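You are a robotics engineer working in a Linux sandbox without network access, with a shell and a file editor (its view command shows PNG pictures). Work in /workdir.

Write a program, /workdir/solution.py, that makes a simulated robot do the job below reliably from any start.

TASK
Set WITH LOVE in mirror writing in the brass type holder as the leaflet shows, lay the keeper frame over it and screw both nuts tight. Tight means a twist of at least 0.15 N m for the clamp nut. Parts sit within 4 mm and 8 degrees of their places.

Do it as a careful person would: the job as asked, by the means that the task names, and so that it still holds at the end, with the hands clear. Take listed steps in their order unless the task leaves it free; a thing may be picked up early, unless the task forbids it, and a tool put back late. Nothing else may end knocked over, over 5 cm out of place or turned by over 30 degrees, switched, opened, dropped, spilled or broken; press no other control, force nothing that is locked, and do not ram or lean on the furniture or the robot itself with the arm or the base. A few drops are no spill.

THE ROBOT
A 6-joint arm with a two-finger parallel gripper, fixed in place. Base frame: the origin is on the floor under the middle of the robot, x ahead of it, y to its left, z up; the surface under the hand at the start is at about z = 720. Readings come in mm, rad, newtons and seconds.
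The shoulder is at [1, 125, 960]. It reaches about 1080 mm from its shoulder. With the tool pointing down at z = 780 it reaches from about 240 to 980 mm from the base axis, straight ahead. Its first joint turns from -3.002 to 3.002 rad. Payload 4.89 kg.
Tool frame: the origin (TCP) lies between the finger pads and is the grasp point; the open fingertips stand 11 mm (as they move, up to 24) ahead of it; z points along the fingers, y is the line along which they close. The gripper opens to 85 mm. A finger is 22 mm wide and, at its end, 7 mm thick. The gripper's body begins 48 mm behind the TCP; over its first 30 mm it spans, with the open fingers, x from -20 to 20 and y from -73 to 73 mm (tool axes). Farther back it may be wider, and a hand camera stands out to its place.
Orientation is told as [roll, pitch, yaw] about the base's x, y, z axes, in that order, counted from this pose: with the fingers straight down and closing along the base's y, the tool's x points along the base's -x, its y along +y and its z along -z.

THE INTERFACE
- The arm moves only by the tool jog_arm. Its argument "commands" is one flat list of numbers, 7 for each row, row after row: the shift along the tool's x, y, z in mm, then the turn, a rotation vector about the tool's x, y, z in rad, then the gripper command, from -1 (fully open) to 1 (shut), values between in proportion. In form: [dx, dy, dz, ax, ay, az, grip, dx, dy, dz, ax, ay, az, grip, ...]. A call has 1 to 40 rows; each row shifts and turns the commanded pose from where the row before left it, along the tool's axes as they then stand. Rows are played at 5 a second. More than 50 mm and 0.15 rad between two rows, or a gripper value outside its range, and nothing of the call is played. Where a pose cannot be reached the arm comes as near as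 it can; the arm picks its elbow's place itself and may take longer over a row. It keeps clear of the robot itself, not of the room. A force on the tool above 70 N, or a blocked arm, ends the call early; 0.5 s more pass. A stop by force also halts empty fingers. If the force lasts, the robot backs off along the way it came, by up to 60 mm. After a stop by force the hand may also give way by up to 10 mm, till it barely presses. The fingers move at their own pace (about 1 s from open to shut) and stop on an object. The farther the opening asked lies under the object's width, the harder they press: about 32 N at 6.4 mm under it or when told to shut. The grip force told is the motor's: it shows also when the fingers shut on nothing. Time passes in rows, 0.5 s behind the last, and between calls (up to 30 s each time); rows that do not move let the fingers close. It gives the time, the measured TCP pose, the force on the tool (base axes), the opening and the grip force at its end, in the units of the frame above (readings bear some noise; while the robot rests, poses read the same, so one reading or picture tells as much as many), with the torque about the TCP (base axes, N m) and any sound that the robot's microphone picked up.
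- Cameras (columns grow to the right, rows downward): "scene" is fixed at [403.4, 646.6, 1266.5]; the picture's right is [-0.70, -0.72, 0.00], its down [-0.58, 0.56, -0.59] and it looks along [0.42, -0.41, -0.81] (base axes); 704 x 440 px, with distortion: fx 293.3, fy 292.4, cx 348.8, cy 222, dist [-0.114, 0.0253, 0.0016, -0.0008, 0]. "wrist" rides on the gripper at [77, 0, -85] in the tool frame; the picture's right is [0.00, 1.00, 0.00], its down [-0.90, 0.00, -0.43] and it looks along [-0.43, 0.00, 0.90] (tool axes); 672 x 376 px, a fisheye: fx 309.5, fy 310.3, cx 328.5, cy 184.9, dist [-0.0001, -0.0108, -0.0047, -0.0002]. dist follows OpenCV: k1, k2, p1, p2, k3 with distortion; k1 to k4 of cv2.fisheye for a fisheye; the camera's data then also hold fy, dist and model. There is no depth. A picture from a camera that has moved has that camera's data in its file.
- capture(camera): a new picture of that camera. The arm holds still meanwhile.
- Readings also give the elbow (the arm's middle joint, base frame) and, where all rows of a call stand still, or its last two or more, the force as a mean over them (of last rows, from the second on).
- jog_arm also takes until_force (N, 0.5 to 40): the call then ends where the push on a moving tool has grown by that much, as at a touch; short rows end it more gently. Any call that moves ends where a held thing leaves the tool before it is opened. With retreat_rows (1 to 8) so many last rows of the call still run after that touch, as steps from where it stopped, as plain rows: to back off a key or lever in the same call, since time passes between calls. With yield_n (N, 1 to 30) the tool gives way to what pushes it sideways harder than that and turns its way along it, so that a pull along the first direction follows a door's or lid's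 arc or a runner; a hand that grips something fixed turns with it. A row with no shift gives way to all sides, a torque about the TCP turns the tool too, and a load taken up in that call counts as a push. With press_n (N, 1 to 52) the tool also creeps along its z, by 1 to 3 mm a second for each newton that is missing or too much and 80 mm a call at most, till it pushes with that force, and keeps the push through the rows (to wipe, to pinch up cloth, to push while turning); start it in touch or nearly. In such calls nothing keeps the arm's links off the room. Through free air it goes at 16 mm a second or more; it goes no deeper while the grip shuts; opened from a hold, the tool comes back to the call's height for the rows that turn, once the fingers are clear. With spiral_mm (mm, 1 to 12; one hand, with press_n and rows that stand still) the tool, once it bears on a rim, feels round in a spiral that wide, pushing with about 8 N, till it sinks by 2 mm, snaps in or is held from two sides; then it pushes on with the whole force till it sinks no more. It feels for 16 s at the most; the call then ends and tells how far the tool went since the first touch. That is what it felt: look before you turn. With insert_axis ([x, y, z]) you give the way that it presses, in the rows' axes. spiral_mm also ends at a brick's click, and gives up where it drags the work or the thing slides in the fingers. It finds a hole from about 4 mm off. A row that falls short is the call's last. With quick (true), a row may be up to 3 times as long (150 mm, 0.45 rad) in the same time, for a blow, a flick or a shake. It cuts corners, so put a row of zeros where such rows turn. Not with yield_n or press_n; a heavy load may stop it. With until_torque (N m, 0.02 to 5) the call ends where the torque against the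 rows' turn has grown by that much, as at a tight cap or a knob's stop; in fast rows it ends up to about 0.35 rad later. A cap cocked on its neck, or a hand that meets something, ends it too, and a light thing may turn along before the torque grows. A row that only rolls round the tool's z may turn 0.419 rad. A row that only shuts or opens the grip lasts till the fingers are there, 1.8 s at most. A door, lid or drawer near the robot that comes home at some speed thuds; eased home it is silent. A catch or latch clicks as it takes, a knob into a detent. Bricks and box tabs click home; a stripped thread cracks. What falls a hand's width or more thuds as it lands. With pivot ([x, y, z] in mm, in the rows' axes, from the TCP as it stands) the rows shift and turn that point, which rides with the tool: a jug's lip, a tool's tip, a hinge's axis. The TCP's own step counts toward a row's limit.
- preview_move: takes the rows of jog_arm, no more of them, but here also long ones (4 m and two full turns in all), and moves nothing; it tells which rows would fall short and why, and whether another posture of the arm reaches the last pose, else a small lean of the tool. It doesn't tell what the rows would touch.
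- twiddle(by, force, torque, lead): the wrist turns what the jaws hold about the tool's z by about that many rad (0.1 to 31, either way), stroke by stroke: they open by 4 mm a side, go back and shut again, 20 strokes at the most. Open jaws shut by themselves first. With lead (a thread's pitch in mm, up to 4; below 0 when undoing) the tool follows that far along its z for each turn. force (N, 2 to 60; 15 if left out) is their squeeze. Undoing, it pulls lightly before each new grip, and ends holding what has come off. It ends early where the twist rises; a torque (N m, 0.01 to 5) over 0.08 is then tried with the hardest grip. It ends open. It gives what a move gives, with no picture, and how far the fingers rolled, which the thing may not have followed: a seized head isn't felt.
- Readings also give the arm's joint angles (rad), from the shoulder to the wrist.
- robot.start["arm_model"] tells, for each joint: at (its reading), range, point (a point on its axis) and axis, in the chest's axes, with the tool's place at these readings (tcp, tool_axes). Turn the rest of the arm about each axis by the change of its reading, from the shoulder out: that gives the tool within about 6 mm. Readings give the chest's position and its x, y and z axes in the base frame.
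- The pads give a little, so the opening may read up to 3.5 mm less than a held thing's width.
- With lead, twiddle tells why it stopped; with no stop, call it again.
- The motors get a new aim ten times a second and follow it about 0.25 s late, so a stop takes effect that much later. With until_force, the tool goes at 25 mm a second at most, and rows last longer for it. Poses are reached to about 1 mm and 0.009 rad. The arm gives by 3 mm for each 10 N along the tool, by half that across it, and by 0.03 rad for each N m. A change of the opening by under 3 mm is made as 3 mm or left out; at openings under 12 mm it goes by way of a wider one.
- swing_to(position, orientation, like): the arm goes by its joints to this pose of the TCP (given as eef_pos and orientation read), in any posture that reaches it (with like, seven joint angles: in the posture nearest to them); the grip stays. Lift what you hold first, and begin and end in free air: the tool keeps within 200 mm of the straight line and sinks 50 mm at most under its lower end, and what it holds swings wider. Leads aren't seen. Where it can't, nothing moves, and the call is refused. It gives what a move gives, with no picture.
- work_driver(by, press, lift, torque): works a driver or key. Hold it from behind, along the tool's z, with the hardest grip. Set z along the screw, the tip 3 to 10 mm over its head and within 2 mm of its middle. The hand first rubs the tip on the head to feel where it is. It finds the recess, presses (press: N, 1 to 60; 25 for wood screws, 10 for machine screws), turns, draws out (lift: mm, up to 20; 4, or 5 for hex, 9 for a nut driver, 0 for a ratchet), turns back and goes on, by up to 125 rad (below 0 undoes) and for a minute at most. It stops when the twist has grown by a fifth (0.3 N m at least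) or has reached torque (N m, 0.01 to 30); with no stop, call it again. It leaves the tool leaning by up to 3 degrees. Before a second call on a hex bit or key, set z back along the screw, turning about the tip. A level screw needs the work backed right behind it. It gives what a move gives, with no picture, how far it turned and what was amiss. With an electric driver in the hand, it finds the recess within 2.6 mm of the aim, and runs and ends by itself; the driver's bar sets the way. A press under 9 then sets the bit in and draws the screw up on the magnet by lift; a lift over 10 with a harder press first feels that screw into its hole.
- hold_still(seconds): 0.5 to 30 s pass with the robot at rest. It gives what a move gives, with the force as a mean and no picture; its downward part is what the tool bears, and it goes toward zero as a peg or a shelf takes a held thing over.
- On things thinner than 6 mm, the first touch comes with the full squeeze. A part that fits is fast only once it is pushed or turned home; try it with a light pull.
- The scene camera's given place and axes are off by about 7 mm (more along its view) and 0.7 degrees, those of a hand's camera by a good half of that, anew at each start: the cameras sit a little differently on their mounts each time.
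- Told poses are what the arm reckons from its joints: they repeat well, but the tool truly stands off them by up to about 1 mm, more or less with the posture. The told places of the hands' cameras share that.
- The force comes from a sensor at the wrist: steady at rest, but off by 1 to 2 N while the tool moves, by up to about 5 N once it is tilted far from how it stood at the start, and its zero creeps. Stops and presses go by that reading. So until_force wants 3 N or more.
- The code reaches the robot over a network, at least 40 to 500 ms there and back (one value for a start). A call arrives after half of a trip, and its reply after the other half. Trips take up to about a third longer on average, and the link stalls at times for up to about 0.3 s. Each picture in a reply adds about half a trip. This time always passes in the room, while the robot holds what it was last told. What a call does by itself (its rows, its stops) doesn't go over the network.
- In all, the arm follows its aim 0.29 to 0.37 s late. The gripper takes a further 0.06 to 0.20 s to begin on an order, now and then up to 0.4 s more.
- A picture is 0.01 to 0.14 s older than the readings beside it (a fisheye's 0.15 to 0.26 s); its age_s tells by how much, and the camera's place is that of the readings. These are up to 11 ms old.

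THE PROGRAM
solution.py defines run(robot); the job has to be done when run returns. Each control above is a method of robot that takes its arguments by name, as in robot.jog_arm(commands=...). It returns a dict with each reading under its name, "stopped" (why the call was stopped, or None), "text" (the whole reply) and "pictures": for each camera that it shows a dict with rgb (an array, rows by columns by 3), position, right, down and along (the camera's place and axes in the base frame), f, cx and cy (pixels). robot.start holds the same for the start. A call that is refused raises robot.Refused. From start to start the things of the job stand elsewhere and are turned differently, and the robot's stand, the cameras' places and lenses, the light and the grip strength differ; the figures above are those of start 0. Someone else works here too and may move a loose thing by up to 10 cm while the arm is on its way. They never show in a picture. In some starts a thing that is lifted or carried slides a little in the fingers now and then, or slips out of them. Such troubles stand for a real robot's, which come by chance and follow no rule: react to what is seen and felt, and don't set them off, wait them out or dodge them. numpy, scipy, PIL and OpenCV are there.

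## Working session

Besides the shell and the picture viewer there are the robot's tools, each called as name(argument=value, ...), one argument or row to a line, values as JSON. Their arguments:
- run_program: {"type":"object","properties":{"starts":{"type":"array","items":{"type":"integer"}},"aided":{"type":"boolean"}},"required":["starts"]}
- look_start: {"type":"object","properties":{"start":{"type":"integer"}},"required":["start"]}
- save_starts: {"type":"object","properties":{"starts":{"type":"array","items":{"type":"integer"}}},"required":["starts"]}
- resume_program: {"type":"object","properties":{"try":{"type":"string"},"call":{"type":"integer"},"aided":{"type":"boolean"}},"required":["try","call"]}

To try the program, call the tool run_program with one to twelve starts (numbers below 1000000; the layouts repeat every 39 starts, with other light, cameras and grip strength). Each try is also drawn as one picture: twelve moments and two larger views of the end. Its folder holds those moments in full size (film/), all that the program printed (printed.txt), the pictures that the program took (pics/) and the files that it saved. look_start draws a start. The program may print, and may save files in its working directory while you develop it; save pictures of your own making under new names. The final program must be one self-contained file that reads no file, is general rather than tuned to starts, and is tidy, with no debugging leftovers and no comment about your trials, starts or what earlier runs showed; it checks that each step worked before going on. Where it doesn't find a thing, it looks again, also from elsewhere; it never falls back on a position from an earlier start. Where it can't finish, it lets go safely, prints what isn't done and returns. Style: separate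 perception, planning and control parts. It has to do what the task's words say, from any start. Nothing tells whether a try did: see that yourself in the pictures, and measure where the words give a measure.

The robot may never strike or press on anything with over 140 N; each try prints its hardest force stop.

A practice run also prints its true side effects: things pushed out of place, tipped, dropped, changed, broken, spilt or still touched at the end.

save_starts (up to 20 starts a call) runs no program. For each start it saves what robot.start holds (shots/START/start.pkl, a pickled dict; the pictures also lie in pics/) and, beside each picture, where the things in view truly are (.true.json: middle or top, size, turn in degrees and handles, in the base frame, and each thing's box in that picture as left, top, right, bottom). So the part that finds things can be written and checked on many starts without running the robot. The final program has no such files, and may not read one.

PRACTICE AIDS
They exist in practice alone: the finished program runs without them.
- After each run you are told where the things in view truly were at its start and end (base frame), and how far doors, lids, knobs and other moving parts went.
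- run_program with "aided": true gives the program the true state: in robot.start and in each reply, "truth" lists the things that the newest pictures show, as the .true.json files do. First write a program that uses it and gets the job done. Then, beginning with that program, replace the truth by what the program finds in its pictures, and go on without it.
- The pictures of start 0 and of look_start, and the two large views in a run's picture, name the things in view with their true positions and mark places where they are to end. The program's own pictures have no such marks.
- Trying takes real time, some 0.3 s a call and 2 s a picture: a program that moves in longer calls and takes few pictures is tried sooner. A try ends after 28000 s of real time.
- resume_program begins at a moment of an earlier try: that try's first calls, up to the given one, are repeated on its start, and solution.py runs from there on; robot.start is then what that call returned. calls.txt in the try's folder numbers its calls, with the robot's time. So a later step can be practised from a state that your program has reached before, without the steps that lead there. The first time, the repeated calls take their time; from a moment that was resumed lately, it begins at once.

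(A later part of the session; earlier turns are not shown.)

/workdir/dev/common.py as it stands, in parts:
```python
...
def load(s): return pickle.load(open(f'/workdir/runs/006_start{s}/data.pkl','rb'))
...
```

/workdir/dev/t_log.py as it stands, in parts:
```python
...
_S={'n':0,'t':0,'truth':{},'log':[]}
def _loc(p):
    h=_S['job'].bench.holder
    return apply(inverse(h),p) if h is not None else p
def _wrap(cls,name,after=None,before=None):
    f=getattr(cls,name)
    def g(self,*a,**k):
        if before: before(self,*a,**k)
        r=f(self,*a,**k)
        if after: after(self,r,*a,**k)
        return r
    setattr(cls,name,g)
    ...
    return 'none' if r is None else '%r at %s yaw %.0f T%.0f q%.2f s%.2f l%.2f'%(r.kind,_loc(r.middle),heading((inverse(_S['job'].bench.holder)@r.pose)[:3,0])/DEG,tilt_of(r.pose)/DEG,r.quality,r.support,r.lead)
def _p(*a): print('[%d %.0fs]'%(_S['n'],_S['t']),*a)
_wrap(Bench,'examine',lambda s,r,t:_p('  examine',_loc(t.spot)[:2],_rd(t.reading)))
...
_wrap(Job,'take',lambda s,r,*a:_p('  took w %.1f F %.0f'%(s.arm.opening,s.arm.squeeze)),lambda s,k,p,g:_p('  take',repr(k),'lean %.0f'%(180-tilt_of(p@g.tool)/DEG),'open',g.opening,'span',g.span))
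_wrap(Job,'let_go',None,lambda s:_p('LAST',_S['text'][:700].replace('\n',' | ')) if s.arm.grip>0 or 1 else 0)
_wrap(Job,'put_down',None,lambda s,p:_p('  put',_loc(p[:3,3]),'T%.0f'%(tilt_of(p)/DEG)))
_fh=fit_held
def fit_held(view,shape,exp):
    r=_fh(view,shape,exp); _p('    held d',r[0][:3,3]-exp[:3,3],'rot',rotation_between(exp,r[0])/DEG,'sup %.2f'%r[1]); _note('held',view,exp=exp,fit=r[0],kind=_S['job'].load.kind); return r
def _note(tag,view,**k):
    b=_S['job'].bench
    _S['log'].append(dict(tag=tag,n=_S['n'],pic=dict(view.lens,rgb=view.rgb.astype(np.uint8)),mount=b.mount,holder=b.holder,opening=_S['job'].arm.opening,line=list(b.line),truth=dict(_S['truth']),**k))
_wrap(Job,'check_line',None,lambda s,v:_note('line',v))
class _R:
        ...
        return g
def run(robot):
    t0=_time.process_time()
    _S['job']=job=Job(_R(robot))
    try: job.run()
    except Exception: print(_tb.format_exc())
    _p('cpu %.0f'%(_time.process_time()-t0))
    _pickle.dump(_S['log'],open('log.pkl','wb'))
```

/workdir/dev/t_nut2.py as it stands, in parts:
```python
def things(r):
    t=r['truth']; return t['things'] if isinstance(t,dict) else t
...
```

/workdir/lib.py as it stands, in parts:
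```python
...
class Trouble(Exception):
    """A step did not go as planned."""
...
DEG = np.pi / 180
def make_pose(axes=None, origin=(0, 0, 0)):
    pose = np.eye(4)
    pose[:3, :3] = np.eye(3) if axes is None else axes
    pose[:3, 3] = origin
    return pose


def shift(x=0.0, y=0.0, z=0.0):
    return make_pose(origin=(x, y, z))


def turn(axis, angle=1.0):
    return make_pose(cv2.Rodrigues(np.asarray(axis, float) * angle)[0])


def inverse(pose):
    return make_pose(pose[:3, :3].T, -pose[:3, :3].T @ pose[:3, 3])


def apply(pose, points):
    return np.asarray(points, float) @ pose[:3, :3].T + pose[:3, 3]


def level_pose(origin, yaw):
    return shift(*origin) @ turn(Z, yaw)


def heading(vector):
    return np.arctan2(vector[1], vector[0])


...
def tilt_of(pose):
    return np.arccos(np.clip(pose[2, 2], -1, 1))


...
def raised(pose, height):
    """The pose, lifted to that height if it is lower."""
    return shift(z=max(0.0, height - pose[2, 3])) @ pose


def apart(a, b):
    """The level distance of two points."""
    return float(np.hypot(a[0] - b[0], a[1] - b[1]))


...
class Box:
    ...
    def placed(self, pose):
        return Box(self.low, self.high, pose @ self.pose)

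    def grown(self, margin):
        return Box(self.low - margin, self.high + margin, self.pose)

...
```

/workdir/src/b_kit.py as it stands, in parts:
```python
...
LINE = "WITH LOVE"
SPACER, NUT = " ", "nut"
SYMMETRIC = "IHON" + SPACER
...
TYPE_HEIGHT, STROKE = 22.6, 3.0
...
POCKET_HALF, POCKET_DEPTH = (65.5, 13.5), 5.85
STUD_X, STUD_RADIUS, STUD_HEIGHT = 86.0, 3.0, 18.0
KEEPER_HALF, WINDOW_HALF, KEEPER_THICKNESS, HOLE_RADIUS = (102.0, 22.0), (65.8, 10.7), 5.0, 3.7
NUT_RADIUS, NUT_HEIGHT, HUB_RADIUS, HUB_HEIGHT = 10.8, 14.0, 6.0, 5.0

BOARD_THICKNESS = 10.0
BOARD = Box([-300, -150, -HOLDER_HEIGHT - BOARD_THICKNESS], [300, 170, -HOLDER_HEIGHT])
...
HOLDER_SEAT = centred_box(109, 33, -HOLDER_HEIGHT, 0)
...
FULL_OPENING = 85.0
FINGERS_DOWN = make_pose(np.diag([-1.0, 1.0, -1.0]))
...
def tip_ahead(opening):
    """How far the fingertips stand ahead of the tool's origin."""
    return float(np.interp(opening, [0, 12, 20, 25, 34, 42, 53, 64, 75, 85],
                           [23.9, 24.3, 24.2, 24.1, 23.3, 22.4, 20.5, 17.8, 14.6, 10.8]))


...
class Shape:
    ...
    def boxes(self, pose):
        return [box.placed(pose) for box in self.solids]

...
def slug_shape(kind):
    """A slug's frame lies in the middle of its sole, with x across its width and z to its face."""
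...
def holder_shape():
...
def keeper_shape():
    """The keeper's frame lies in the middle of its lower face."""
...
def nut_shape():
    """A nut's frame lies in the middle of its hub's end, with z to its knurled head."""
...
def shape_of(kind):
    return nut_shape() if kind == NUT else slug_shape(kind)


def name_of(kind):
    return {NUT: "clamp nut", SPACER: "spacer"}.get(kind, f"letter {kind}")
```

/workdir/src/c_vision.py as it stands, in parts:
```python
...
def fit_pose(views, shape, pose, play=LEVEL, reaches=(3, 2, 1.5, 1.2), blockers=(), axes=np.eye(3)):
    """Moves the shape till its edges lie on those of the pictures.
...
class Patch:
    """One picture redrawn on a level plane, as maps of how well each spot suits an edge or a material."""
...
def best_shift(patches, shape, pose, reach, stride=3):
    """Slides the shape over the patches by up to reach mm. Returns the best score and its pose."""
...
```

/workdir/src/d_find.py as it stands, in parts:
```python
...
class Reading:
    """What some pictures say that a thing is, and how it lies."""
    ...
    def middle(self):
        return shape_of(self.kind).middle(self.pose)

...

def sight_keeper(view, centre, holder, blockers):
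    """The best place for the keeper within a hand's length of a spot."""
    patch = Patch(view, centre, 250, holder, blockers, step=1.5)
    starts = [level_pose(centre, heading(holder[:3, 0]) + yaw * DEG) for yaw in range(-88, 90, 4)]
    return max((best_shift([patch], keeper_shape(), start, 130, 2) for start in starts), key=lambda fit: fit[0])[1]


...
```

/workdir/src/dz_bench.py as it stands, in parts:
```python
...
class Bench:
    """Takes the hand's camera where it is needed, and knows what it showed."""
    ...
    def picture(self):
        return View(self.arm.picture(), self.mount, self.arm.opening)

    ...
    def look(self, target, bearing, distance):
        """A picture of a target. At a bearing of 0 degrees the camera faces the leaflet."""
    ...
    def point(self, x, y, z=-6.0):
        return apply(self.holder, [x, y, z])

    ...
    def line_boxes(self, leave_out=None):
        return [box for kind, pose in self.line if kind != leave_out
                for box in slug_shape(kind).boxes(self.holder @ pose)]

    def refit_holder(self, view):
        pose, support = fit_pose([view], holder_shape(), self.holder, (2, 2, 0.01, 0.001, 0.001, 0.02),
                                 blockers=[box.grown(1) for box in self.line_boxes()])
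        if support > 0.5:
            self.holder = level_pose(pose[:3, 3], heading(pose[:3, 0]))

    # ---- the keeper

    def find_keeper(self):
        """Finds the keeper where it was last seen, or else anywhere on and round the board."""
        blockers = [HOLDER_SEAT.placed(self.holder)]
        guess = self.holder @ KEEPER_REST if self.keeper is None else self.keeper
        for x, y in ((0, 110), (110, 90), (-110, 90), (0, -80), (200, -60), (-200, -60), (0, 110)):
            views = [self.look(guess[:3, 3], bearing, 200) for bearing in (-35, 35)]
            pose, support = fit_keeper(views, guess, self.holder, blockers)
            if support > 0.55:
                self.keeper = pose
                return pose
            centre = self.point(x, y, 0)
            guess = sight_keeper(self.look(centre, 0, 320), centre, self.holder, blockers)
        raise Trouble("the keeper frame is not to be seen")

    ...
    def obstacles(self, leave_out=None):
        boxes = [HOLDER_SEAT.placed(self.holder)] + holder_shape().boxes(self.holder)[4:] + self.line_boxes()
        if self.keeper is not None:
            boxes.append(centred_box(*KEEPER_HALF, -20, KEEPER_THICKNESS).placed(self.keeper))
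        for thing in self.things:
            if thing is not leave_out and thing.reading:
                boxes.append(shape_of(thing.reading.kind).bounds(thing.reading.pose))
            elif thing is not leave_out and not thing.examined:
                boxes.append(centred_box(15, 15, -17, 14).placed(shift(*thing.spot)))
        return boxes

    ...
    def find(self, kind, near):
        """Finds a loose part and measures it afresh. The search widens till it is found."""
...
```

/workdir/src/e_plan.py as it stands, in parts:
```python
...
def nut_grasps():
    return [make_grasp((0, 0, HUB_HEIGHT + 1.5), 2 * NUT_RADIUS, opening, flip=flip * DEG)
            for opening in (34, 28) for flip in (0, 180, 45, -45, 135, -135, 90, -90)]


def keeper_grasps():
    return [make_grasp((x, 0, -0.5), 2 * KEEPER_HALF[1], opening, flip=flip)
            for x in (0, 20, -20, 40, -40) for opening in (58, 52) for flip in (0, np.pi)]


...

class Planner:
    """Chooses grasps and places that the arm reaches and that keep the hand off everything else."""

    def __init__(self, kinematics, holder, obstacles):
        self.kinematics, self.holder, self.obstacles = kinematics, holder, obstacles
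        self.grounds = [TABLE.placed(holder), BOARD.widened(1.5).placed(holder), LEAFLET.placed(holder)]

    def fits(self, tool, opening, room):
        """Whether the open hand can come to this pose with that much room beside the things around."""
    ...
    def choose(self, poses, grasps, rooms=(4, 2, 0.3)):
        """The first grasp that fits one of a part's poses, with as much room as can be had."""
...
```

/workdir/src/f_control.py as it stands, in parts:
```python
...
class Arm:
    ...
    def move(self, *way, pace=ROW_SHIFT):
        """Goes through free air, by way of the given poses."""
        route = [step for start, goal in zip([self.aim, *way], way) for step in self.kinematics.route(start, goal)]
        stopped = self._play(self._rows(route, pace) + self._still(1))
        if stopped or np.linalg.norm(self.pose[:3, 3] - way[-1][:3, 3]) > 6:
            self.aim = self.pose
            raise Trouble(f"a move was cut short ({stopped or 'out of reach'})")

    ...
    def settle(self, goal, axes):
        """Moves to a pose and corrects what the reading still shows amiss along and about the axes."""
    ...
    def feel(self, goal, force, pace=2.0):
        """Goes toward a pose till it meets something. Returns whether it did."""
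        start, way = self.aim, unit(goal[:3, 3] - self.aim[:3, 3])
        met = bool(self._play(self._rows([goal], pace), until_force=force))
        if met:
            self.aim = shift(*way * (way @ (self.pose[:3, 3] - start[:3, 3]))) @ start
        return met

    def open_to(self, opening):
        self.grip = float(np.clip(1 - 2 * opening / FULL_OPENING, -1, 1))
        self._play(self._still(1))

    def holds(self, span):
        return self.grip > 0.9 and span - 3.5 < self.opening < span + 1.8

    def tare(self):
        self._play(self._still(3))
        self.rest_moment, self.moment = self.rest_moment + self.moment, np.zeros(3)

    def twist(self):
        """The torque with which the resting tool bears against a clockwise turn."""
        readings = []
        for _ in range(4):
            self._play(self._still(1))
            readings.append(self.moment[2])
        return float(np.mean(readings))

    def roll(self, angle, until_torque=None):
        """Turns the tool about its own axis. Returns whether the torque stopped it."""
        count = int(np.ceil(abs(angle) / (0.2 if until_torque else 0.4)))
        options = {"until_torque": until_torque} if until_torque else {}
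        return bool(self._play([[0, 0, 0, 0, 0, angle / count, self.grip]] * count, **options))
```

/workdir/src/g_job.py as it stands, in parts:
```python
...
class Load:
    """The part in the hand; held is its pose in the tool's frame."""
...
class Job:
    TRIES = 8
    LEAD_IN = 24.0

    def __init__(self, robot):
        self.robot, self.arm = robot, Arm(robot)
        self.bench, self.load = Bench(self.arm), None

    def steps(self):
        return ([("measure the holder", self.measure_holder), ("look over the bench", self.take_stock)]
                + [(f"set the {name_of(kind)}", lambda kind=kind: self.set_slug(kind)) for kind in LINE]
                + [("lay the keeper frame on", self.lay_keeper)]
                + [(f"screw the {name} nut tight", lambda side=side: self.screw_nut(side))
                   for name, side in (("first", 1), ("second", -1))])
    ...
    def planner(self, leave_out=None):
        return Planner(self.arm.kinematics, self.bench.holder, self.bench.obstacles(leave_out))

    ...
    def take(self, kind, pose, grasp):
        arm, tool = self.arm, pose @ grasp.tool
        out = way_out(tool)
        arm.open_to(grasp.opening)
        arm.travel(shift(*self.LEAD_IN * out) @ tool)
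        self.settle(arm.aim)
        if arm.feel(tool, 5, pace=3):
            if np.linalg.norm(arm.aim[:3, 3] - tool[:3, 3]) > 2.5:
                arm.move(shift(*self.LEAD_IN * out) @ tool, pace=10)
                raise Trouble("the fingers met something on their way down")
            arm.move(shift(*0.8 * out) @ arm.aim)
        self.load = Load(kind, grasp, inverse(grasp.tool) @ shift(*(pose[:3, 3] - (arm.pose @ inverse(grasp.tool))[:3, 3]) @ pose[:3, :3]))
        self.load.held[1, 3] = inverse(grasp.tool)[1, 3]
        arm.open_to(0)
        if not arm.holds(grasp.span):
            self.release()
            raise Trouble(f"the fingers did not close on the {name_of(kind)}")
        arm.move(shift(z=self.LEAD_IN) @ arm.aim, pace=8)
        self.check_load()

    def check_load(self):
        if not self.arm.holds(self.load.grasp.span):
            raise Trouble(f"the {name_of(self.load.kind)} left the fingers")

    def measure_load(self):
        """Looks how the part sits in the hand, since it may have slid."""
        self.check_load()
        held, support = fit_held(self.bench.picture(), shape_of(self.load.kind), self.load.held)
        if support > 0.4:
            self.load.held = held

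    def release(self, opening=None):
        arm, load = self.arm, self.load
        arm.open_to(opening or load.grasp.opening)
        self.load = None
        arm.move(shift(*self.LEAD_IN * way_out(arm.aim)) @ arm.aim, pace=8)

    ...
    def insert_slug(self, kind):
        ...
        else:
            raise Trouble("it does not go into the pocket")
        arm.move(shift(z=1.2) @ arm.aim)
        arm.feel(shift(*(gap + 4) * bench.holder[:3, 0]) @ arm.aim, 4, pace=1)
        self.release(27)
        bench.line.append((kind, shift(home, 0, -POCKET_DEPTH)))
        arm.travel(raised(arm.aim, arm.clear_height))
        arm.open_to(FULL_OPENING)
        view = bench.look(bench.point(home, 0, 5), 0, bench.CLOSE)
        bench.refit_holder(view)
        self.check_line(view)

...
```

View /workdir/v.png

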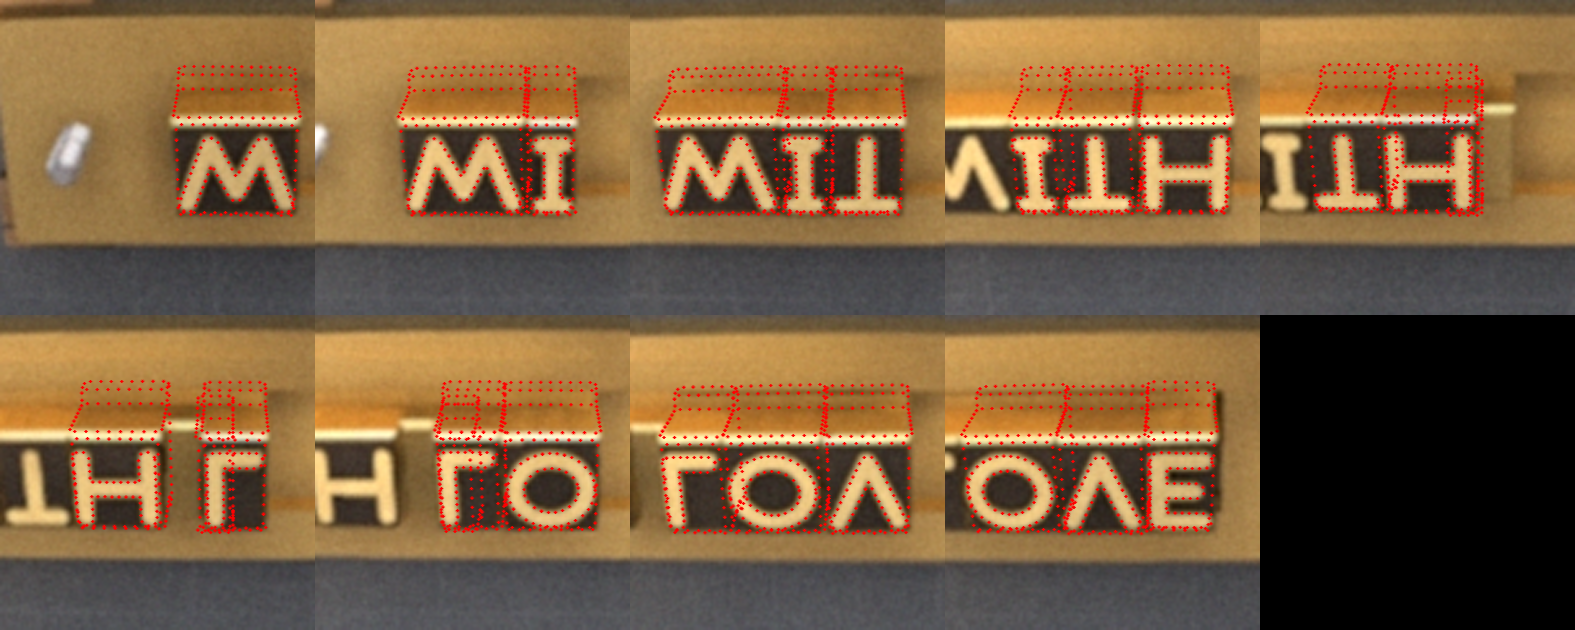

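```bash
cd /workdir && python3 - <<'E'
s=open('src/b_kit.py').read()
s=s.replace('SPACER, NUT = " ", "nut"','SPACER, NUT, KEEPER = " ", "nut", "keeper"')
s=s.replace("    return nut_shape() if kind == NUT else slug_shape(kind)","    return nut_shape() if kind == NUT else keeper_shape() if kind == KEEPER else slug_shape(kind)")
s=s.replace('{NUT: "clamp nut",','{NUT: "clamp nut", KEEPER: "keeper frame",')
s=s.replace("BOARD_THICKNESS = 10.0","THREAD_PITCH, PLAIN_TIP = 1.0, 6.0      # a nut drops over the stud's plain tip before its thread takes\n\nBOARD_THICKNESS = 10.0")
open('src/b_kit.py','w').write(s)

s=open('src/d_find.py').read()
i=s.index('def fit_held'); j=s.index('def sight_keeper')
s=s[:i]+'''def fit_held(view, kind, expected):
    """How a part sits between the pads, as its pose in the tool's frame, and the share of its edges found.

    One picture cannot tell which way a small part slid, so it is taken to have slid along the fingers.
    """
    play = (3, 0.3, 3, 0.004, 0.05, 0.004) if kind == KEEPER else (0.1, 0.3, 3, 0.004, 0.004, 0.004)
    fits = []
    for z in np.arange(-6, 12, 1.5):
        pose, support = fit_pose([view], shape_of(kind), view.tool @ shift(z=z) @ expected, play,
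                                 axes=view.tool[:3, :3])
        pose = inverse(view.tool) @ pose
        fits.append((support - 0.008 * np.linalg.norm(pose[:3, 3] - expected[:3, 3]), pose, support))
    return max(fits, key=lambda fit: fit[0])[1:]


def fit_seated(view, kind, expected, blockers):
    """Reads a letter near its place in the holder. One that stands too high shows as shifted sideways."""
    shape = slug_shape(kind)
    patch = Patch(view, apply(expected, TYPE_HEIGHT * Z), 40, expected @ shift(z=POCKET_DEPTH), blockers)
    start = best_shift([patch], shape, expected, 7, 1)[1]
    pose, support = fit_pose([view], shape, start, (1.5, 1.5, 0.01, 0.004, 0.004, 0.05), (1.5, 1.2), blockers)
    score, full = patch.score(shape, pose)
    return Reading(kind, pose, score, score / max(full, 1.0), support)


'''+s[j:]
open('src/d_find.py','w').write(s)

s=open('src/f_control.py').read()
i=s.index('    def twist(self)'); j=s.index('    def roll(')
s=s[:i]+s[j:]
open('src/f_control.py','w').write(s)

s=open('src/g_job.py').read()
s=s.replace("fit_held(self.bench.picture(), shape_of(self.load.kind), self.load.held)","fit_held(self.bench.picture(), self.load.kind, self.load.held)")
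s=s.replace('''        self.load = Load(kind, grasp, inverse(grasp.tool) @ shift(*(pose[:3, 3] - (arm.pose @ inverse(grasp.tool))[:3, 3]) @ pose[:3, :3]))
        self.load.held[1, 3] = inverse(grasp.tool)[1, 3]
''','''        amiss = apply(inverse(arm.pose), tool[:3, 3]) * (X + Z)      # along y the closing pads centre the part
        self.load = Load(kind, grasp, shift(*amiss) @ inverse(grasp.tool))
''')
i=s.index("        view = bench.look(bench.point(home, 0, 5)"); j=s.index('def run(robot)')
s=s[:i]+'''        if not bench.last_is_seated():
            bench.line.pop()
            raise Trouble("it does not stand in its place")

    # ---- the keeper

    def lay_keeper(self):
        arm, bench = self.arm, self.bench
        arm.open_to(FULL_OPENING)
        pose = bench.find_keeper()
        chosen = self.planner(KEEPER).choose([pose], keeper_grasps())
        if chosen is None:
            raise Trouble("there is no room to take it")
        self.take(KEEPER, *chosen)

        def tool(x, y, z):
            return bench.holder @ shift(x, y, z) @ inverse(self.load.held)

        arm.travel(tool(0, 0, 30))
        self.measure_load()
        for x, y in search_pattern(1.15, 2):
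            self.settle(tool(x, y, STUD_HEIGHT + 4))
            arm.feel(tool(x, y, -4), 7)
            self.check_load()
            if arm.pose[2, 3] < tool(x, y, 4)[2, 3]:
                break
            arm.move(shift(z=5) @ arm.aim, pace=5)
        else:
            raise Trouble("it does not go over the studs")
        self.release(54)
        bench.keeper = bench.holder
        arm.travel(raised(arm.aim, arm.clear_height))
        arm.open_to(FULL_OPENING)
        seat = inverse(bench.holder) @ bench.find_keeper()
        if np.linalg.norm(seat[:3, 3]) > 3 or tilt_of(seat) > 1.5 * DEG:
            raise Trouble("it does not lie flat on the holder")

    # ---- the nuts

    def screw_nut(self, side):
        if side not in self.started:
            self.start_nut(side)
        self.tighten_nut(side)

    def over_stud(self, side, height, angle=0.0):
        """The tool's pose with the fingertips at a height over the holder, closing across it."""
        return (self.bench.holder @ shift(side * STUD_X, 0, height + tip_ahead(2 * NUT_RADIUS))
                @ FINGERS_DOWN @ turn(Z, angle))

    def start_nut(self, side):
        """Fetches a nut and lets it down on a stud as far as the thread."""
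        arm, bench = self.arm, self.bench
        arm.open_to(FULL_OPENING)
        thing = bench.find(NUT, bench.point(side * STUD_X, 0))
        pose = level_pose(thing.reading.pose[:3, 3], heading(bench.holder[:3, 0]) + np.pi)
        chosen = self.planner(thing).choose([pose], nut_grasps())
        if chosen is None:
            raise Trouble("there is no room to take the nut")
        self.take(NUT, *chosen)
        bench.things.remove(thing)

        def tool(x, y, z):
            axes = self.over_stud(side, 0)[:3, :3]
            return make_pose(axes, bench.point(side * STUD_X + x, y, z) - axes @ self.load.held[:3, 3])

        arm.travel(tool(0, 0, STUD_HEIGHT + 12))
        self.measure_load()
        for x, y in search_pattern(1.15, 2):
            self.settle(tool(x, y, STUD_HEIGHT + 4))
            arm.feel(tool(x, y, STUD_HEIGHT - PLAIN_TIP - 4), 5, pace=1.5)
            self.check_load()
            if arm.pose[2, 3] < tool(x, y, STUD_HEIGHT - PLAIN_TIP / 2)[2, 3]:
                break
            arm.move(shift(z=4) @ arm.aim, pace=4)
        else:
            raise Trouble("the nut does not go on its stud")
        arm.roll(self.SWING)
        arm.open_to(26)
        self.load, self.started[side] = None, 0.0

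    def regrip_nut(self, side):
        """Swings back and takes the nut again, as far down as it has come."""
        arm = self.arm
        hub = max(STUD_HEIGHT - PLAIN_TIP - THREAD_PITCH * self.started[side] / (2 * np.pi), KEEPER_THICKNESS)
        grip = self.over_stud(side, max(hub + HUB_HEIGHT + 2, 14.8), -self.SWING)
        arm.open_to(26)
        if apart(arm.aim[:3, 3], grip[:3, 3]) > 5 or arm.aim[2, 3] > grip[2, 3] + 10:
            arm.travel(shift(z=16) @ grip)
            if arm.feel(grip, 6):
                raise Trouble("the fingers do not get down round the nut")
        arm.move(grip)
        arm.open_to(0)
        if not arm.holds(2 * NUT_RADIUS):
            del self.started[side]
            raise Trouble("the nut is not on its stud")

    def tighten_nut(self, side):
        arm, travel = self.arm, STUD_HEIGHT - PLAIN_TIP - KEEPER_THICKNESS
        for _ in range(int(1.5 * np.pi * travel / THREAD_PITCH / self.SWING)):
            self.regrip_nut(side)
            stiff = arm.roll(2 * self.SWING, until_torque=0.12)
            self.started[side] += 2 * self.SWING
            if stiff and self.final_twist(side) >= self.TIGHT_ENOUGH:
                arm.open_to(26)
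                arm.move(raised(arm.aim, arm.clear_height), pace=10)
                return
        del self.started[side]
        raise Trouble("the nut turns without coming tight")

    def final_twist(self, side):
        """Turns the nut on in small steps till the torque is ample or the pads slide. Returns the torque."""
        arm, torques = self.arm, [0.0, 0.0]
        self.regrip_nut(side)
        arm.tare()
        for _ in range(round(2 * self.SWING / 0.07)):
            arm.roll(0.07)
            torques.append(arm.moment[2])
            if np.mean(torques[-3:]) > self.TIGHT_AIM:
                break
        return float(np.mean(torques[-3:]))


'''+s[j:]
s=s.replace('''    LEAD_IN = 24.0
''','''    LEAD_IN = 24.0
    SWING = 0.52                            # to either side; any farther and the fingers would meet the type
    TIGHT_ENOUGH, TIGHT_AIM = 0.18, 0.27    # N m
''')
s=s.replace('''Bench(self.arm), None
''','''Bench(self.arm), None
        self.started = {}       # for each stud that bears a nut, how far that has been turned
''')
open('src/g_job.py','w').write(s)

s=open('src/e_plan.py').read()
s=s.replace('''class Planner:''','''def search_pattern(step, rings):
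    """Level offsets to try one after another, the nearest first."""
    offsets = [(step * (i - rings), step * (j - rings)) for i, j in np.ndindex(2 * rings + 1, 2 * rings + 1)]
    return sorted((offset for offset in offsets if np.hypot(*offset) < step * (rings + 0.3)), key=np.linalg.norm)


class Planner:''')
open('src/e_plan.py','w').write(s)

s=open('src/dz_bench.py').read()
s=s.replace('''    # ---- the keeper
''','''    def last_is_seated(self):
        """Looks at the line's end. The plain spacer does not show against the holder; the next letter proves it."""
        kind, place = self.line[-1]
        view = self.look(self.point(place[0, 3], 0, 5), 0, self.CLOSE)
        self.refit_holder(view)
        if kind == SPACER:
            return True
        blockers = holder_shape().boxes(self.holder) + [box.grown(-0.2) for box in self.line_boxes(kind)]
        reading = fit_seated(view, kind, self.holder @ place, blockers)
        x, y, _ = (inverse(self.holder @ place) @ reading.pose)[:3, 3]
        return reading.quality > 0.25 and abs(x) < 2.5 and abs(y) < 1.7

    # ---- the keeper
''')
s=s.replace('''        blockers = [HOLDER_SEAT.placed(self.holder)]
        guess''','''        blockers = holder_shape().boxes(self.holder) + self.line_boxes()
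        guess''')
s=s.replace('''                self.keeper = pose
                return pose
''','''                self.keeper = pose if pose[:3, 0] @ self.holder[:3, 0] > 0 else pose @ turn(Z, np.pi)
                return self.keeper
''')
s=s.replace("        if self.keeper is not None:\n            boxes","        if self.keeper is not None and leave_out != KEEPER:\n            boxes")
open('src/dz_bench.py','w').write(s)

s=open('dev/t_log.py').read()
s=s.replace("_wrap(Job,'check_line',None,lambda s,v:_note('line',v))","""_fs=fit_seated
def fit_seated(view,kind,exp,bl):
    r=_fs(view,kind,exp,bl); _p('    seated',repr(kind),(inverse(exp)@r.pose)[:2,3],'q%.2f s%.2f'%(r.quality,r.support)); _note('line',view); return r
_fk=fit_keeper
def fit_keeper(*a):
    r=_fk(*a); _p('    keeperfit',_loc(r[0][:3,3]),'T%.1f sup %.2f'%(tilt_of(r[0])/DEG,r[1])); return r
_wrap(Job,'final_twist',lambda s,r,side:_p('  twist %.3f after %.2f turns, F %.0f'%(r,s.started[side]/6.283,s.arm.squeeze)))""")
s=s.replace("'sup %.2f'%r[1]); _note('held'","'sup %.2f'%r[1],_tr(view,shape,exp)); _note('held'")
s=s.replace("_fh=fit_held","""def _tr(view,kind,exp):
    c=shape_of(kind).middle(view.tool@exp)
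    T=[t for t in _S.get('all',[]) if np.linalg.norm(np.array(t['centre'])-c)<16 and 'holder' not in t['name']]
    return ['TRUE',(np.array(T[0]['centre'])-c)@view.tool[:3,:3],T[0]['tilt']] if T else ''
_fh=fit_held""")
s=s.replace("            if t:\n","            if t:\n                _S['all']=(t['things'] if isinstance(t,dict) else t)\n")
s=s.replace("_wrap(Job,'let_go',None,lambda s:_p('LAST',_S['text'][:700].replace('\\n',' | ')) if s.arm.grip>0 or 1 else 0)\n","")
s=s.replace("    _pickle.dump(","    open('full.txt','w').write('\\n'.join(_S['lines']))\n    _pickle.dump(")
s=s.replace("def _p(*a): print('[%d %.0fs]'%(_S['n'],_S['t']),*a)","""_S['lines']=[]
def _p(*a): _S['lines'].append(' '.join(map(str,('[%d %.0fs]'%(_S['n'],_S['t']),*a))))
_print=print
def print(*a): _p('>>>',*a); _print(*a)""")
open('dev/t_log.py','w').write(s)
E
python3 build.py dev/t_log.py && python3 -c "import solution"
```

```text
(no output)
```

run_program(
  starts=[1,0],
  aided=true,
)

```text
start 1: the program ran to its end; ended at 2043 s after 1183 calls; force stops 0; side effects: none; picture: runs/019_start1/film.png
truly, at the start (base frame, mm): letter w slug middle [486.0, 336.0, 741.0], turned -54.0 degrees; letter i slug middle [691.0, 249.0, 741.0], turned 177.0 degrees; letter t slug middle [476.0, 382.0, 741.0], turned 102.0 degrees; letter h slug middle [583.0, 302.0, 741.0], turned 79.0 degrees; spacer slug middle [655.0, 130.0, 738.0], turned -91.0 degrees; letter l slug middle [325.0, 456.0, 741.0], turned -162.0 degrees; letter o slug middle [389.0, 564.0, 741.0], turned -98.0 degrees; letter v slug middle [634.0, 167.0, 741.0], turned 149.0 degrees; letter e slug middle [458.0, 292.0, 731.0], turned 129.0 degrees; keeper frame middle [640.0, 499.0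, 742.0], turned -45.0 degrees; clamp nut middle [477.0, 605.0, 749.0], turned -45.0 degrees; clamp nut middle [746.0, 336.0, 749.0], turned -45.0 degrees; letter k slug middle [367.0, 509.0, 741.0], turned -45.0 degrees; letter n slug middle [449.0, 520.0, 741.0], turned -45.0 degrees; type holder middle [562.0, 421.0, 745.0], turned -45.0 degrees; type kit board middle [569.0, 428.0, 733.0], turned -45.0 degrees
truly, at the end (base frame, mm): letter w slug middle [601.0, 383.0, 749.0], turned -45.0 degrees; letter i slug middle [590.0, 394.0, 749.0], turned -45.0 degrees; letter t slug middle [582.0, 402.0, 749.0], turned -45.0 degrees; letter h slug middle [571.0, 413.0, 749.0], turned 135.0 degrees; letter l slug middle [555.0, 428.0, 749.0], turned -45.0 degrees; letter o slug middle [545.0, 439.0, 749.0], turned -45.0 degrees; keeper frame middle [563.0, 421.0, 746.0], turned -45.0 degrees; clamp nut middle [677.0, 308.0, 737.0], turned 77.0 degrees; clamp nut middle [624.0, 360.0, 759.0], turned 160.0 degrees; type holder middle [563.0, 421.0, 745.0], turned -45.0 degrees; type kit board middle [569.0, 428.0, 733.0], turned -45.0 degrees; foil type leaflet middle [769.0, 618.0, 853.0], turned -45.0 degrees; letter n slug middle [451.0, 519.0, 741.0], turned -44.0 degrees; letter k slug middle [358.0, 506.0, 741.0], turned -50.0 degrees
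Could not yet measure the holder: the floor of the holder's pocket is not where it seems.
Could not yet set the spacer: a move was cut short (stopped in row 25: the held thing left the tool; the commanded pose is now the measured one).
Could not yet set the letter O: a move was cut short (stopped in row 7: the held thing left the tool; the commanded pose is now the measured one).
Could not yet set the letter O: there is no room to take it.
Could not yet screw the first nut tight: the nut is not on its stud.
While making safe: a move was cut short (stopped in row 3: the held thing left the tool; the commanded pose is now the measured one).
Could not yet screw the first nut tight: the nut does not go on its stud.
Could not yet screw the first nut tight: the nut does not go on its stud.
Could not yet screw the first nut tight: the nut does not go on its stud.
Could not yet screw the first nut tight: the nut does not go on its stud.
Could not yet screw the first nut tight: the nut does not go on its stud.
Could not yet screw the first nut tight: the nut does not go on its stud.
Could not yet screw the first nut tight: the nut does not go on its stud.
Not done: screw the first nut tight; screw the second nut tight

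start 0: the program ran to its end; ended at 1556 s after 828 calls; force stops 0; side effects: none; picture: runs/019_start0/film.png
truly, at the start (base frame, mm): letter w slug middle [460.0, 489.0, 741.0], turned 92.0 degrees; letter i slug middle [612.0, 326.0, 741.0], turned 168.0 degrees; letter t slug middle [494.0, 383.0, 731.0], turned -32.0 degrees; letter h slug middle [327.0, 554.0, 728.0], turned -128.0 degrees; spacer slug middle [760.0, 322.0, 738.0], turned 11.0 degrees; letter l slug middle [573.0, 478.0, 741.0], turned -174.0 degrees; letter o slug middle [385.0, 540.0, 741.0], turned 53.0 degrees; letter v slug middle [533.0, 348.0, 731.0], turned 166.0 degrees; letter e slug middle [435.0, 521.0, 741.0], turned -46.0 degrees; keeper frame middle [675.0, 605.0, 742.0], turned -45.0 degrees; clamp nut middle [513.0, 711.0, 749.0], turned -45.0 degrees; clamp nut middle [781.0, 442.0, 749.0], turned -45.0 degrees; type holder middle [598.0, 527.0, 745.0], turned -45.0 degrees; type kit board middle [605.0, 534.0, 733.0], turned -45.0 degrees; letter n slug middle [484.0, 626.0, 741.0], turned -45.0 degrees; letter k slug middle [403.0, 615.0, 741.0], turned -45.0 degrees
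truly, at the end (base frame, mm): letter w slug middle [636.0, 489.0, 749.0], turned -45.0 degrees; letter i slug middle [625.0, 500.0, 749.0], turned -45.0 degrees; letter t slug middle [617.0, 508.0, 749.0], turned -45.0 degrees; letter h slug middle [606.0, 519.0, 749.0], turned -45.0 degrees; spacer slug middle [598.0, 528.0, 746.0], turned 135.0 degrees; letter l slug middle [591.0, 534.0, 749.0], turned -45.0 degrees; letter o slug middle [580.0, 545.0, 749.0], turned 135.0 degrees; letter v slug middle [568.0, 557.0, 749.0], turned -45.0 degrees; letter e slug middle [558.0, 567.0, 749.0], turned -45.0 degrees; keeper frame middle [598.0, 528.0, 746.0], turned -45.0 degrees; clamp nut middle [680.0, 446.0, 737.0], turned 47.0 degrees; clamp nut middle [659.0, 466.0, 759.0], turned -14.0 degrees; type holder middle [598.0, 527.0, 745.0], turned -45.0 degrees; type kit board middle [605.0, 534.0, 733.0], turned -45.0 degrees; foil type leaflet middle [798.0, 722.0, 853.0], turned -45.0 degrees; letter n slug middle [484.0, 626.0, 741.0], turned -45.0 degrees
Could not yet measure the holder: the floor of the holder's pocket is not where it seems.
Could not yet measure the holder: the floor of the holder's pocket is not where it seems.
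Could not yet measure the holder: the floor of the holder's pocket is not where it seems.
Could not yet measure the holder: the floor of the holder's pocket is not where it seems.
Could not yet set the letter H: a move was cut short (stopped in row 3: the held thing left the tool; the commanded pose is now the measured one).
Could not yet screw the first nut tight: the nut is not on its stud.
While making safe: a move was cut short (stopped in row 3: the held thing left the tool; the commanded pose is now the measured one).
Could not yet screw the first nut tight: the nut does not go on its stud.
Could not yet screw the first nut tight: the nut does not go on its stud.
Could not yet screw the first nut tight: a move was cut short (stopped in row 5: the held thing left the tool; the commanded pose is now the measured one).
Could not yet screw the first nut tight: there is no room to take the nut.
Could not yet screw the first nut tight: there is no room to take the nut.
Could not yet screw the first nut tight: there is no room to take the nut.
Could not yet screw the first nut tight: there is no room to take the nut.
Not done: screw the first nut tight; screw the second nut tight
```

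```bash
cd /workdir && cut -c1-190 runs/019_start0/full.txt | head -150
```

```text
[2 4s] holder rough [594.1 523.3 743. ] -44.8
[19 39s]     feel False [-0.8 -0.1 10.4] left 0.9 w 0.0
[21 42s] >>> Could not yet measure the holder: the floor of the holder's pocket is not where it seems.
[25 49s] holder rough [601.  529.4 743. ] -44.9
[42 84s]     feel True [-1.3 -0.3 12.4] left 2.7 w 0.0
[44 88s] >>> Could not yet measure the holder: the floor of the holder's pocket is not where it seems.
[48 94s] holder rough [600.6 529.6 743. ] -44.9
[65 129s]     feel False [-1.5 -0.1 10.3] left 1.6 w 0.0
[67 133s] >>> Could not yet measure the holder: the floor of the holder's pocket is not where it seems.
[71 139s] holder rough [601.5 530.3 743. ] -45.0
[88 174s]     feel False [-2.3  0.5 10.7] left 2.5 w 0.0
[90 178s] >>> Could not yet measure the holder: the floor of the holder's pocket is not where it seems.
[94 184s] holder rough [600.9 530.7 743. ] -45.0
[111 218s]     feel True [-2.6  0.4 14.6] left 5.3 w 0.0
[113 222s] seen z 747.2 felt 743.8
[113 222s] holder [597.3 527.5 743.8] -44.94 mount [-1.8  3.6  8.4] [-3.8  6.1  4.1]
[117 227s]     keeperfit [  0.1 110.1  -3.7] T0.2 sup 0.98
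[117 227s] keeper [  0.1 110.1  -3.7] -0.0
[131 244s]   survey K(-200,-75)0.69 | T(28,-175)0.64 | O(-160,-141)0.65 | V(81,-172)0.65 | N(-150,-10)0.70 | I(152,-132)0.58 | ?(-208,-168) |  (260,-30)0.57 | E(-111,-119)0.66 | W(-71,-124)0
[140 274s]   examine [-210.1 -172.5] 'H' at [-210.1 -172.5  -15.2] yaw -44 T90 q0.59 s0.63 l0.46
[144 286s]   examine [ -71. -124.] 'W' at [ -71.  -124.    -1.7] yaw 137 T0 q0.81 s0.84 l0.43
[144 286s]   take 'W' lean 0 open 32 span 20.0
[149 300s]     feel False [ -71.1 -123.9   18.9] left 0.4 w 31.6
[151 303s]   took w 19.9 F 32
[153 310s]     held d [-0.   0.1 -0.3] rot [ 0. -0. -0.] sup 0.79 ['TRUE', array([-0.1,  0.3,  1.2]), 0]
[157 318s]     feel True [51.8  0.3 27. ] left 6.2 w 19.9
[159 321s]     feel True [55.6  0.3 27.9] left 2.7 w 19.9
[165 332s]     seated 'W' [-0.   0.5] q0.73 s0.85
[170 339s]   examine [ 151.3 -132.7] 'I' at [ 151.3 -132.7   -1.7] yaw -147 T0 q0.69 s0.81 l0.48
[170 339s]   take 'I' lean 0 open 32 span 20.0
[174 350s]     feel False [ 157.7 -128.3   19. ] left 0.9 w 31.9
[176 353s]   took w 19.9 F 32
[178 358s]     held d [ 0.   0.  -1.7] rot [-0. -0. -0.] sup 0.74 ['TRUE', array([ 0.3, -0. ,  1. ]), 1]
[181 364s]     feel True [28.1 -0.4 31.2] left 11.8 w 19.9
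[184 370s]     feel True [28.3  1.9 32.6] left 13.2 w 19.9
[188 378s]     feel True [27.8 -0.9 26.9] left 7.4 w 19.9
[190 381s]     feel True [30.7 -1.3 27.9] left 3.4 w 19.9
[196 391s]     seated 'I' [-0.1 -0.1] q0.60 s0.79
[201 399s]   examine [  27.3 -174.8] 'T' at [  27.3 -174.8  -11.7] yaw 13 T0 q0.70 s0.91 l0.26
[201 399s]   take 'T' lean 0 open 26 span 20.0
[206 410s]     feel False [  23.2 -175.7    9.5] left 1.0 w 26.3
[208 412s]   took w 19.9 F 31
[210 415s]     held d [-0.   0.   0.3] rot [-0.   0.1 -0. ] sup 0.85 ['TRUE', array([ 0.6, -0.3,  0.4]), 0]
[213 422s]     feel True [19.   0.1 27.4] left 5.5 w 19.9
[215 425s]     feel True [22.2 -0.1 27.9] left 4.1 w 19.9
[221 434s]     seated 'T' [0.1 0.3] q0.65 s0.84
[230 455s]   examine [-210.8 -172.5] 'H' at [-210.8 -172.5  -15.2] yaw -52 T90 q0.58 s0.68 l0.44
[230 455s]   take 'H' lean 54 open 32.0 span 20.0
[235 468s]     feel False [-200.9 -189.2    2.3] left 0.8 w 32.5
[237 471s]   took w 19.9 F 32
[237 471s]   put [-240. -120.  -13.] T0
[239 479s]     feel True [-252.1 -106.9   17.5] left 3.9 w 19.9
[246 493s]   examine [-240.3 -119.2] 'H' at [-240.3 -119.2   -1.2] yaw 135 T0 q0.84 s0.86 l0.40
[250 501s]   examine [-240.1 -119.2] 'H' at [-240.1 -119.2   -1.4] yaw -45 T0 q0.83 s0.84 l0.40
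[250 501s]   take 'H' lean 0 open 32 span 20.0
[254 509s]     feel False [-243.  -116.4   18.6] left 1.1 w 31.9
[256 512s]   took w 19.9 F 32
[257 514s] STOP stopped in row 3: the held thing left the tool; the commanded pose is now the measured one
[257 514s] >>> Could not yet set the letter H: a move was cut short (stopped in row 3: the held thing left the tool; the commanded pose is now the measured one).
[264 522s]   survey K(-200,-75)0.69 | O(-160,-141)0.65 | V(80,-172)0.65 | N(-150,-10)0.70 |  (260,-30)0.57 | E(-112,-119)0.66 | nut(190,70)0.78 | nut(-190,70)0.76 | L(16,-52)0.64 | H(-241,-1
[268 530s]   examine [-240.5 -118.7] 'H' at [-240.5 -118.7   -1.5] yaw 135 T0 q0.82 s0.78 l0.40
[268 530s]   take 'H' lean 0 open 32 span 20.0
[272 543s]     feel False [-238.4 -120.2   18.4] left 0.8 w 32.5
[274 546s]   took w 19.9 F 32
[276 554s]     held d [-0.   0.   0.3] rot [-0. -0. -0.] sup 0.72 ['TRUE', array([0.2, 0.4, 0.9]), 0]
[278 559s]     feel True [ 6.2  0.1 31. ] left 10.3 w 19.9
[281 564s]     feel True [ 6.7  2.1 32.2] left 11.6 w 19.9
[284 571s]     feel True [ 6.7 -0.2 26.6] left 6.0 w 19.9
[286 574s]     feel True [ 9.3 -0.6 27.7] left 3.3 w 19.9
[292 584s]     seated 'H' [-0.1  0.2] q0.78 s0.86
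[297 591s]   examine [259.7 -30.3] ' ' at [259.7 -30.3  -4.9] yaw 56 T0 q0.68 s0.65 l0.55
[297 591s]   take ' ' lean 0 open 32 span 20.0
[301 601s]     feel False [264.3 -22.8  19.7] left 1.3 w 32.5
[303 604s]   took w 19.9 F 31
[305 609s]     held d [0.  0.1 0.4] rot [ 0. -0.  0.] sup 0.76 ['TRUE', array([0.5, 0.5, 1.2]), 0]
[308 616s]     feel True [-12.2  -0.3  27.9] left 5.8 w 19.9
[310 619s]     feel True [-8.9 -0.1 28.8] left 3.1 w 19.9
[321 637s]   examine [ 16.4 -52.2] 'L' at [ 16.4 -52.2  -1.3] yaw -130 T0 q0.75 s0.81 l0.16
[321 637s]   take 'L' lean 18 open 24.0 span 12.0
[325 650s]     feel False [ 20.7 -55.8  25.7] left 0.4 w 23.5
[327 654s]   took w 12.0 F 32
[327 654s]   put [ 20. -80. -13.] T0
[329 664s]     feel True [ 15.6 -75.7  25.9] left 4.7 w 12.0
[336 677s]   examine [ 18.8 -79.1] 'L' at [ 18.8 -79.1  -1.6] yaw 45 T0 q0.79 s0.85 l0.22
[340 686s]   examine [ 19.  -79.2] 'L' at [ 19.  -79.2  -1.7] yaw 45 T0 q0.81 s0.88 l0.22
[340 686s]   take 'L' lean 0 open 32 span 20.0
[344 696s]     feel False [ 14.7 -83.1  18.4] left 0.4 w 32.5
[346 699s]   took w 19.9 F 32
[348 702s]     held d [-0.   0.1  0.4] rot [0. 0. 0.] sup 0.67 ['TRUE', array([0.1, 0.5, 0.9]), 0]
[350 708s]     feel True [-19.5   0.1  26.5] left 5.6 w 19.9
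[352 711s]     feel True [-15.5  -0.1  27.4] left 3.3 w 19.9
[358 721s]     seated 'L' [0.1 0.6] q0.74 s0.74
[363 728s]   examine [-160.5 -141.1] 'O' at [-160.5 -141.1   -1.3] yaw 99 T0 q0.77 s0.82 l0.41
[363 728s]   take 'O' lean 0 open 32 span 20.0
[368 738s]     feel False [-160.8 -138.6   18.8] left 0.3 w 32.5
[370 741s]   took w 19.9 F 32
[372 745s]     held d [-0.   0.1  1.1] rot [0.  0.1 0. ] sup 0.73 ['TRUE', array([ 1. , -0.2,  1.3]), 0]
[374 750s]     feel True [-31.   -0.3  30.9] left 9.3 w 19.9
[377 756s]     feel True [-30.9   2.1  32.5] left 10.9 w 19.9
[380 762s]     feel True [-31.2  -0.5  27. ] left 5.4 w 19.9
[382 766s]     feel True [-28.2  -0.6  28.4] left 4.1 w 19.9
[388 776s]     seated 'O' [ 0.1 -0. ] q0.68 s0.75
[393 784s]   examine [  80.7 -171.8] 'V' at [  80.7 -171.8  -11.5] yaw -149 T0 q0.69 s0.82 l0.38
[393 784s]   take 'V' lean 0 open 32 span 20.0
[399 796s]     feel False [  83.4 -170.4   11.9] left 0.4 w 31.9
[401 799s]   took w 19.9 F 31
[403 805s]     held d [-0.   0.1  0.5] rot [ 0. -0. -0.] sup 0.76 ['TRUE', array([0.9, 0.2, 0.9]), 0]
[406 812s]     feel True [-47.7  -0.   30.2] left 5.9 w 19.9
[408 815s]     feel True [-44.8   0.1  31.6] left 3.3 w 19.9
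[414 824s]     seated 'V' [0.  0.3] q0.66 s0.76
[419 832s]   examine [-111.5 -119.5] 'E' at [-111.5 -119.5   -1.5] yaw -0 T0 q0.73 s0.80 l0.22
[419 832s]   take 'E' lean 0 open 32 span 20.0
[424 842s]     feel False [-116.2 -119.    18.6] left 0.6 w 31.9
[426 845s]   took w 19.9 F 32
[428 847s]     held d [-0.   0.1 -0. ] rot [ 0.   0.1 -0. ] sup 0.71 ['TRUE', array([0.5, 0.4, 0.5]), 0]
[430 853s]     feel True [-62.1   0.1  26.7] left 6.2 w 19.9
[432 856s]     feel True [-61.4   0.2  27.4] left 3.7 w 19.9
[438 866s]     seated 'E' [0.1 0.5] q0.74 s0.82
[443 872s]     keeperfit [ -0.2 110.   -3.7] T0.2 sup 0.98
[443 872s] keeper [ -0.2 110.   -3.7] -0.0
[443 872s]   take 'keeper' lean 0 open 58 span 44.0
[447 880s]     feel False [ -0.1 110.   17.4] left 0.4 w 58.0
[449 884s]   took w 43.7 F 31
[451 886s]     held d [0.2 0.1 0.1] rot [0.  0.2 0.1] sup 0.87 ['TRUE', array([0.7, 0.1, 0.4]), 0]
[453 891s]     feel True [-0.1  0.3 22.1] left 4.9 w 43.7
[461 905s]     keeperfit [0.  0.5 0.3] T0.3 sup 0.98
[461 905s] keeper [0.  0.5 0.3] -0.0
[466 914s]   examine [190.3  69.2] 'nut' at [190.3  69.2   5.4] yaw 45 T0 q0.51 s0.69 l1.40
[466 914s]   take 'nut' lean 0 open 34 span 21.6
[471 926s]     feel False [191.1  70.   28.7] left 1.2 w 33.9
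[473 929s]   took w 20.7 F 32
[475 931s]     held d [ 0.  -0.1  0.9] rot [-0.  0.  0.] sup 0.65 ['TRUE', array([-0.4,  0.2, -0.2]), 0]
[477 935s]     feel True [87.1 -0.1 45.5] left 6.2 w 20.7
[550 1070s] >>> Could not yet screw the first nut tight: the nut is not on its stud.
[551 1071s] STOP stopped in row 3: the held thing left the tool; the commanded pose is now the measured one
[551 1071s] >>> While making safe: a move was cut short (stopped in row 3: the held thing left the tool; the commanded pose is now the measured one).
[560 1092s]   examine [ 73.  111.9] none
[564 1102s]   examine [-190.    69.5] 'nut' at [-190.    69.5    5.1] yaw 45 T0 q0.62 s0.70 l1.30
[564 1102s]   take 'nut' lean 0 open 34 span 21.6
[571 1117s]     feel False [-189.7   69.5   28.7] left 0.3 w 33.9
[573 1120s]   took w 20.7 F 32
[575 1123s]     held d [0.  0.1 0.6] rot [0. 0. 0.] sup 0.66 ['TRUE', array([-0.4, -0.1,  0. ]), 0]
[578 1127s]     feel True [86.8 -0.6 52.8] left 13.7 w 20.7
[581 1131s]     feel True [84.5 -0.7 52.7] left 13.6 w 20.7
[584 1134s]     feel True [85.8 -1.4 53. ] left 13.9 w 20.7
[587 1138s]     feel True [85.8  0.7 52.9] left 13.8 w 20.7
[590 1142s]     feel True [87.7 -0.6 52.7] left 13.6 w 20.7
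[594 1147s]     feel True [85.7 -1.6 52.8] left 13.7 w 20.7
[599 1153s]     feel True [85.7  1.5 52.6] left 13.5 w 20.7
[602 1157s]     feel True [87.7 -0.6 52.6] left 13.5 w 20.7
```

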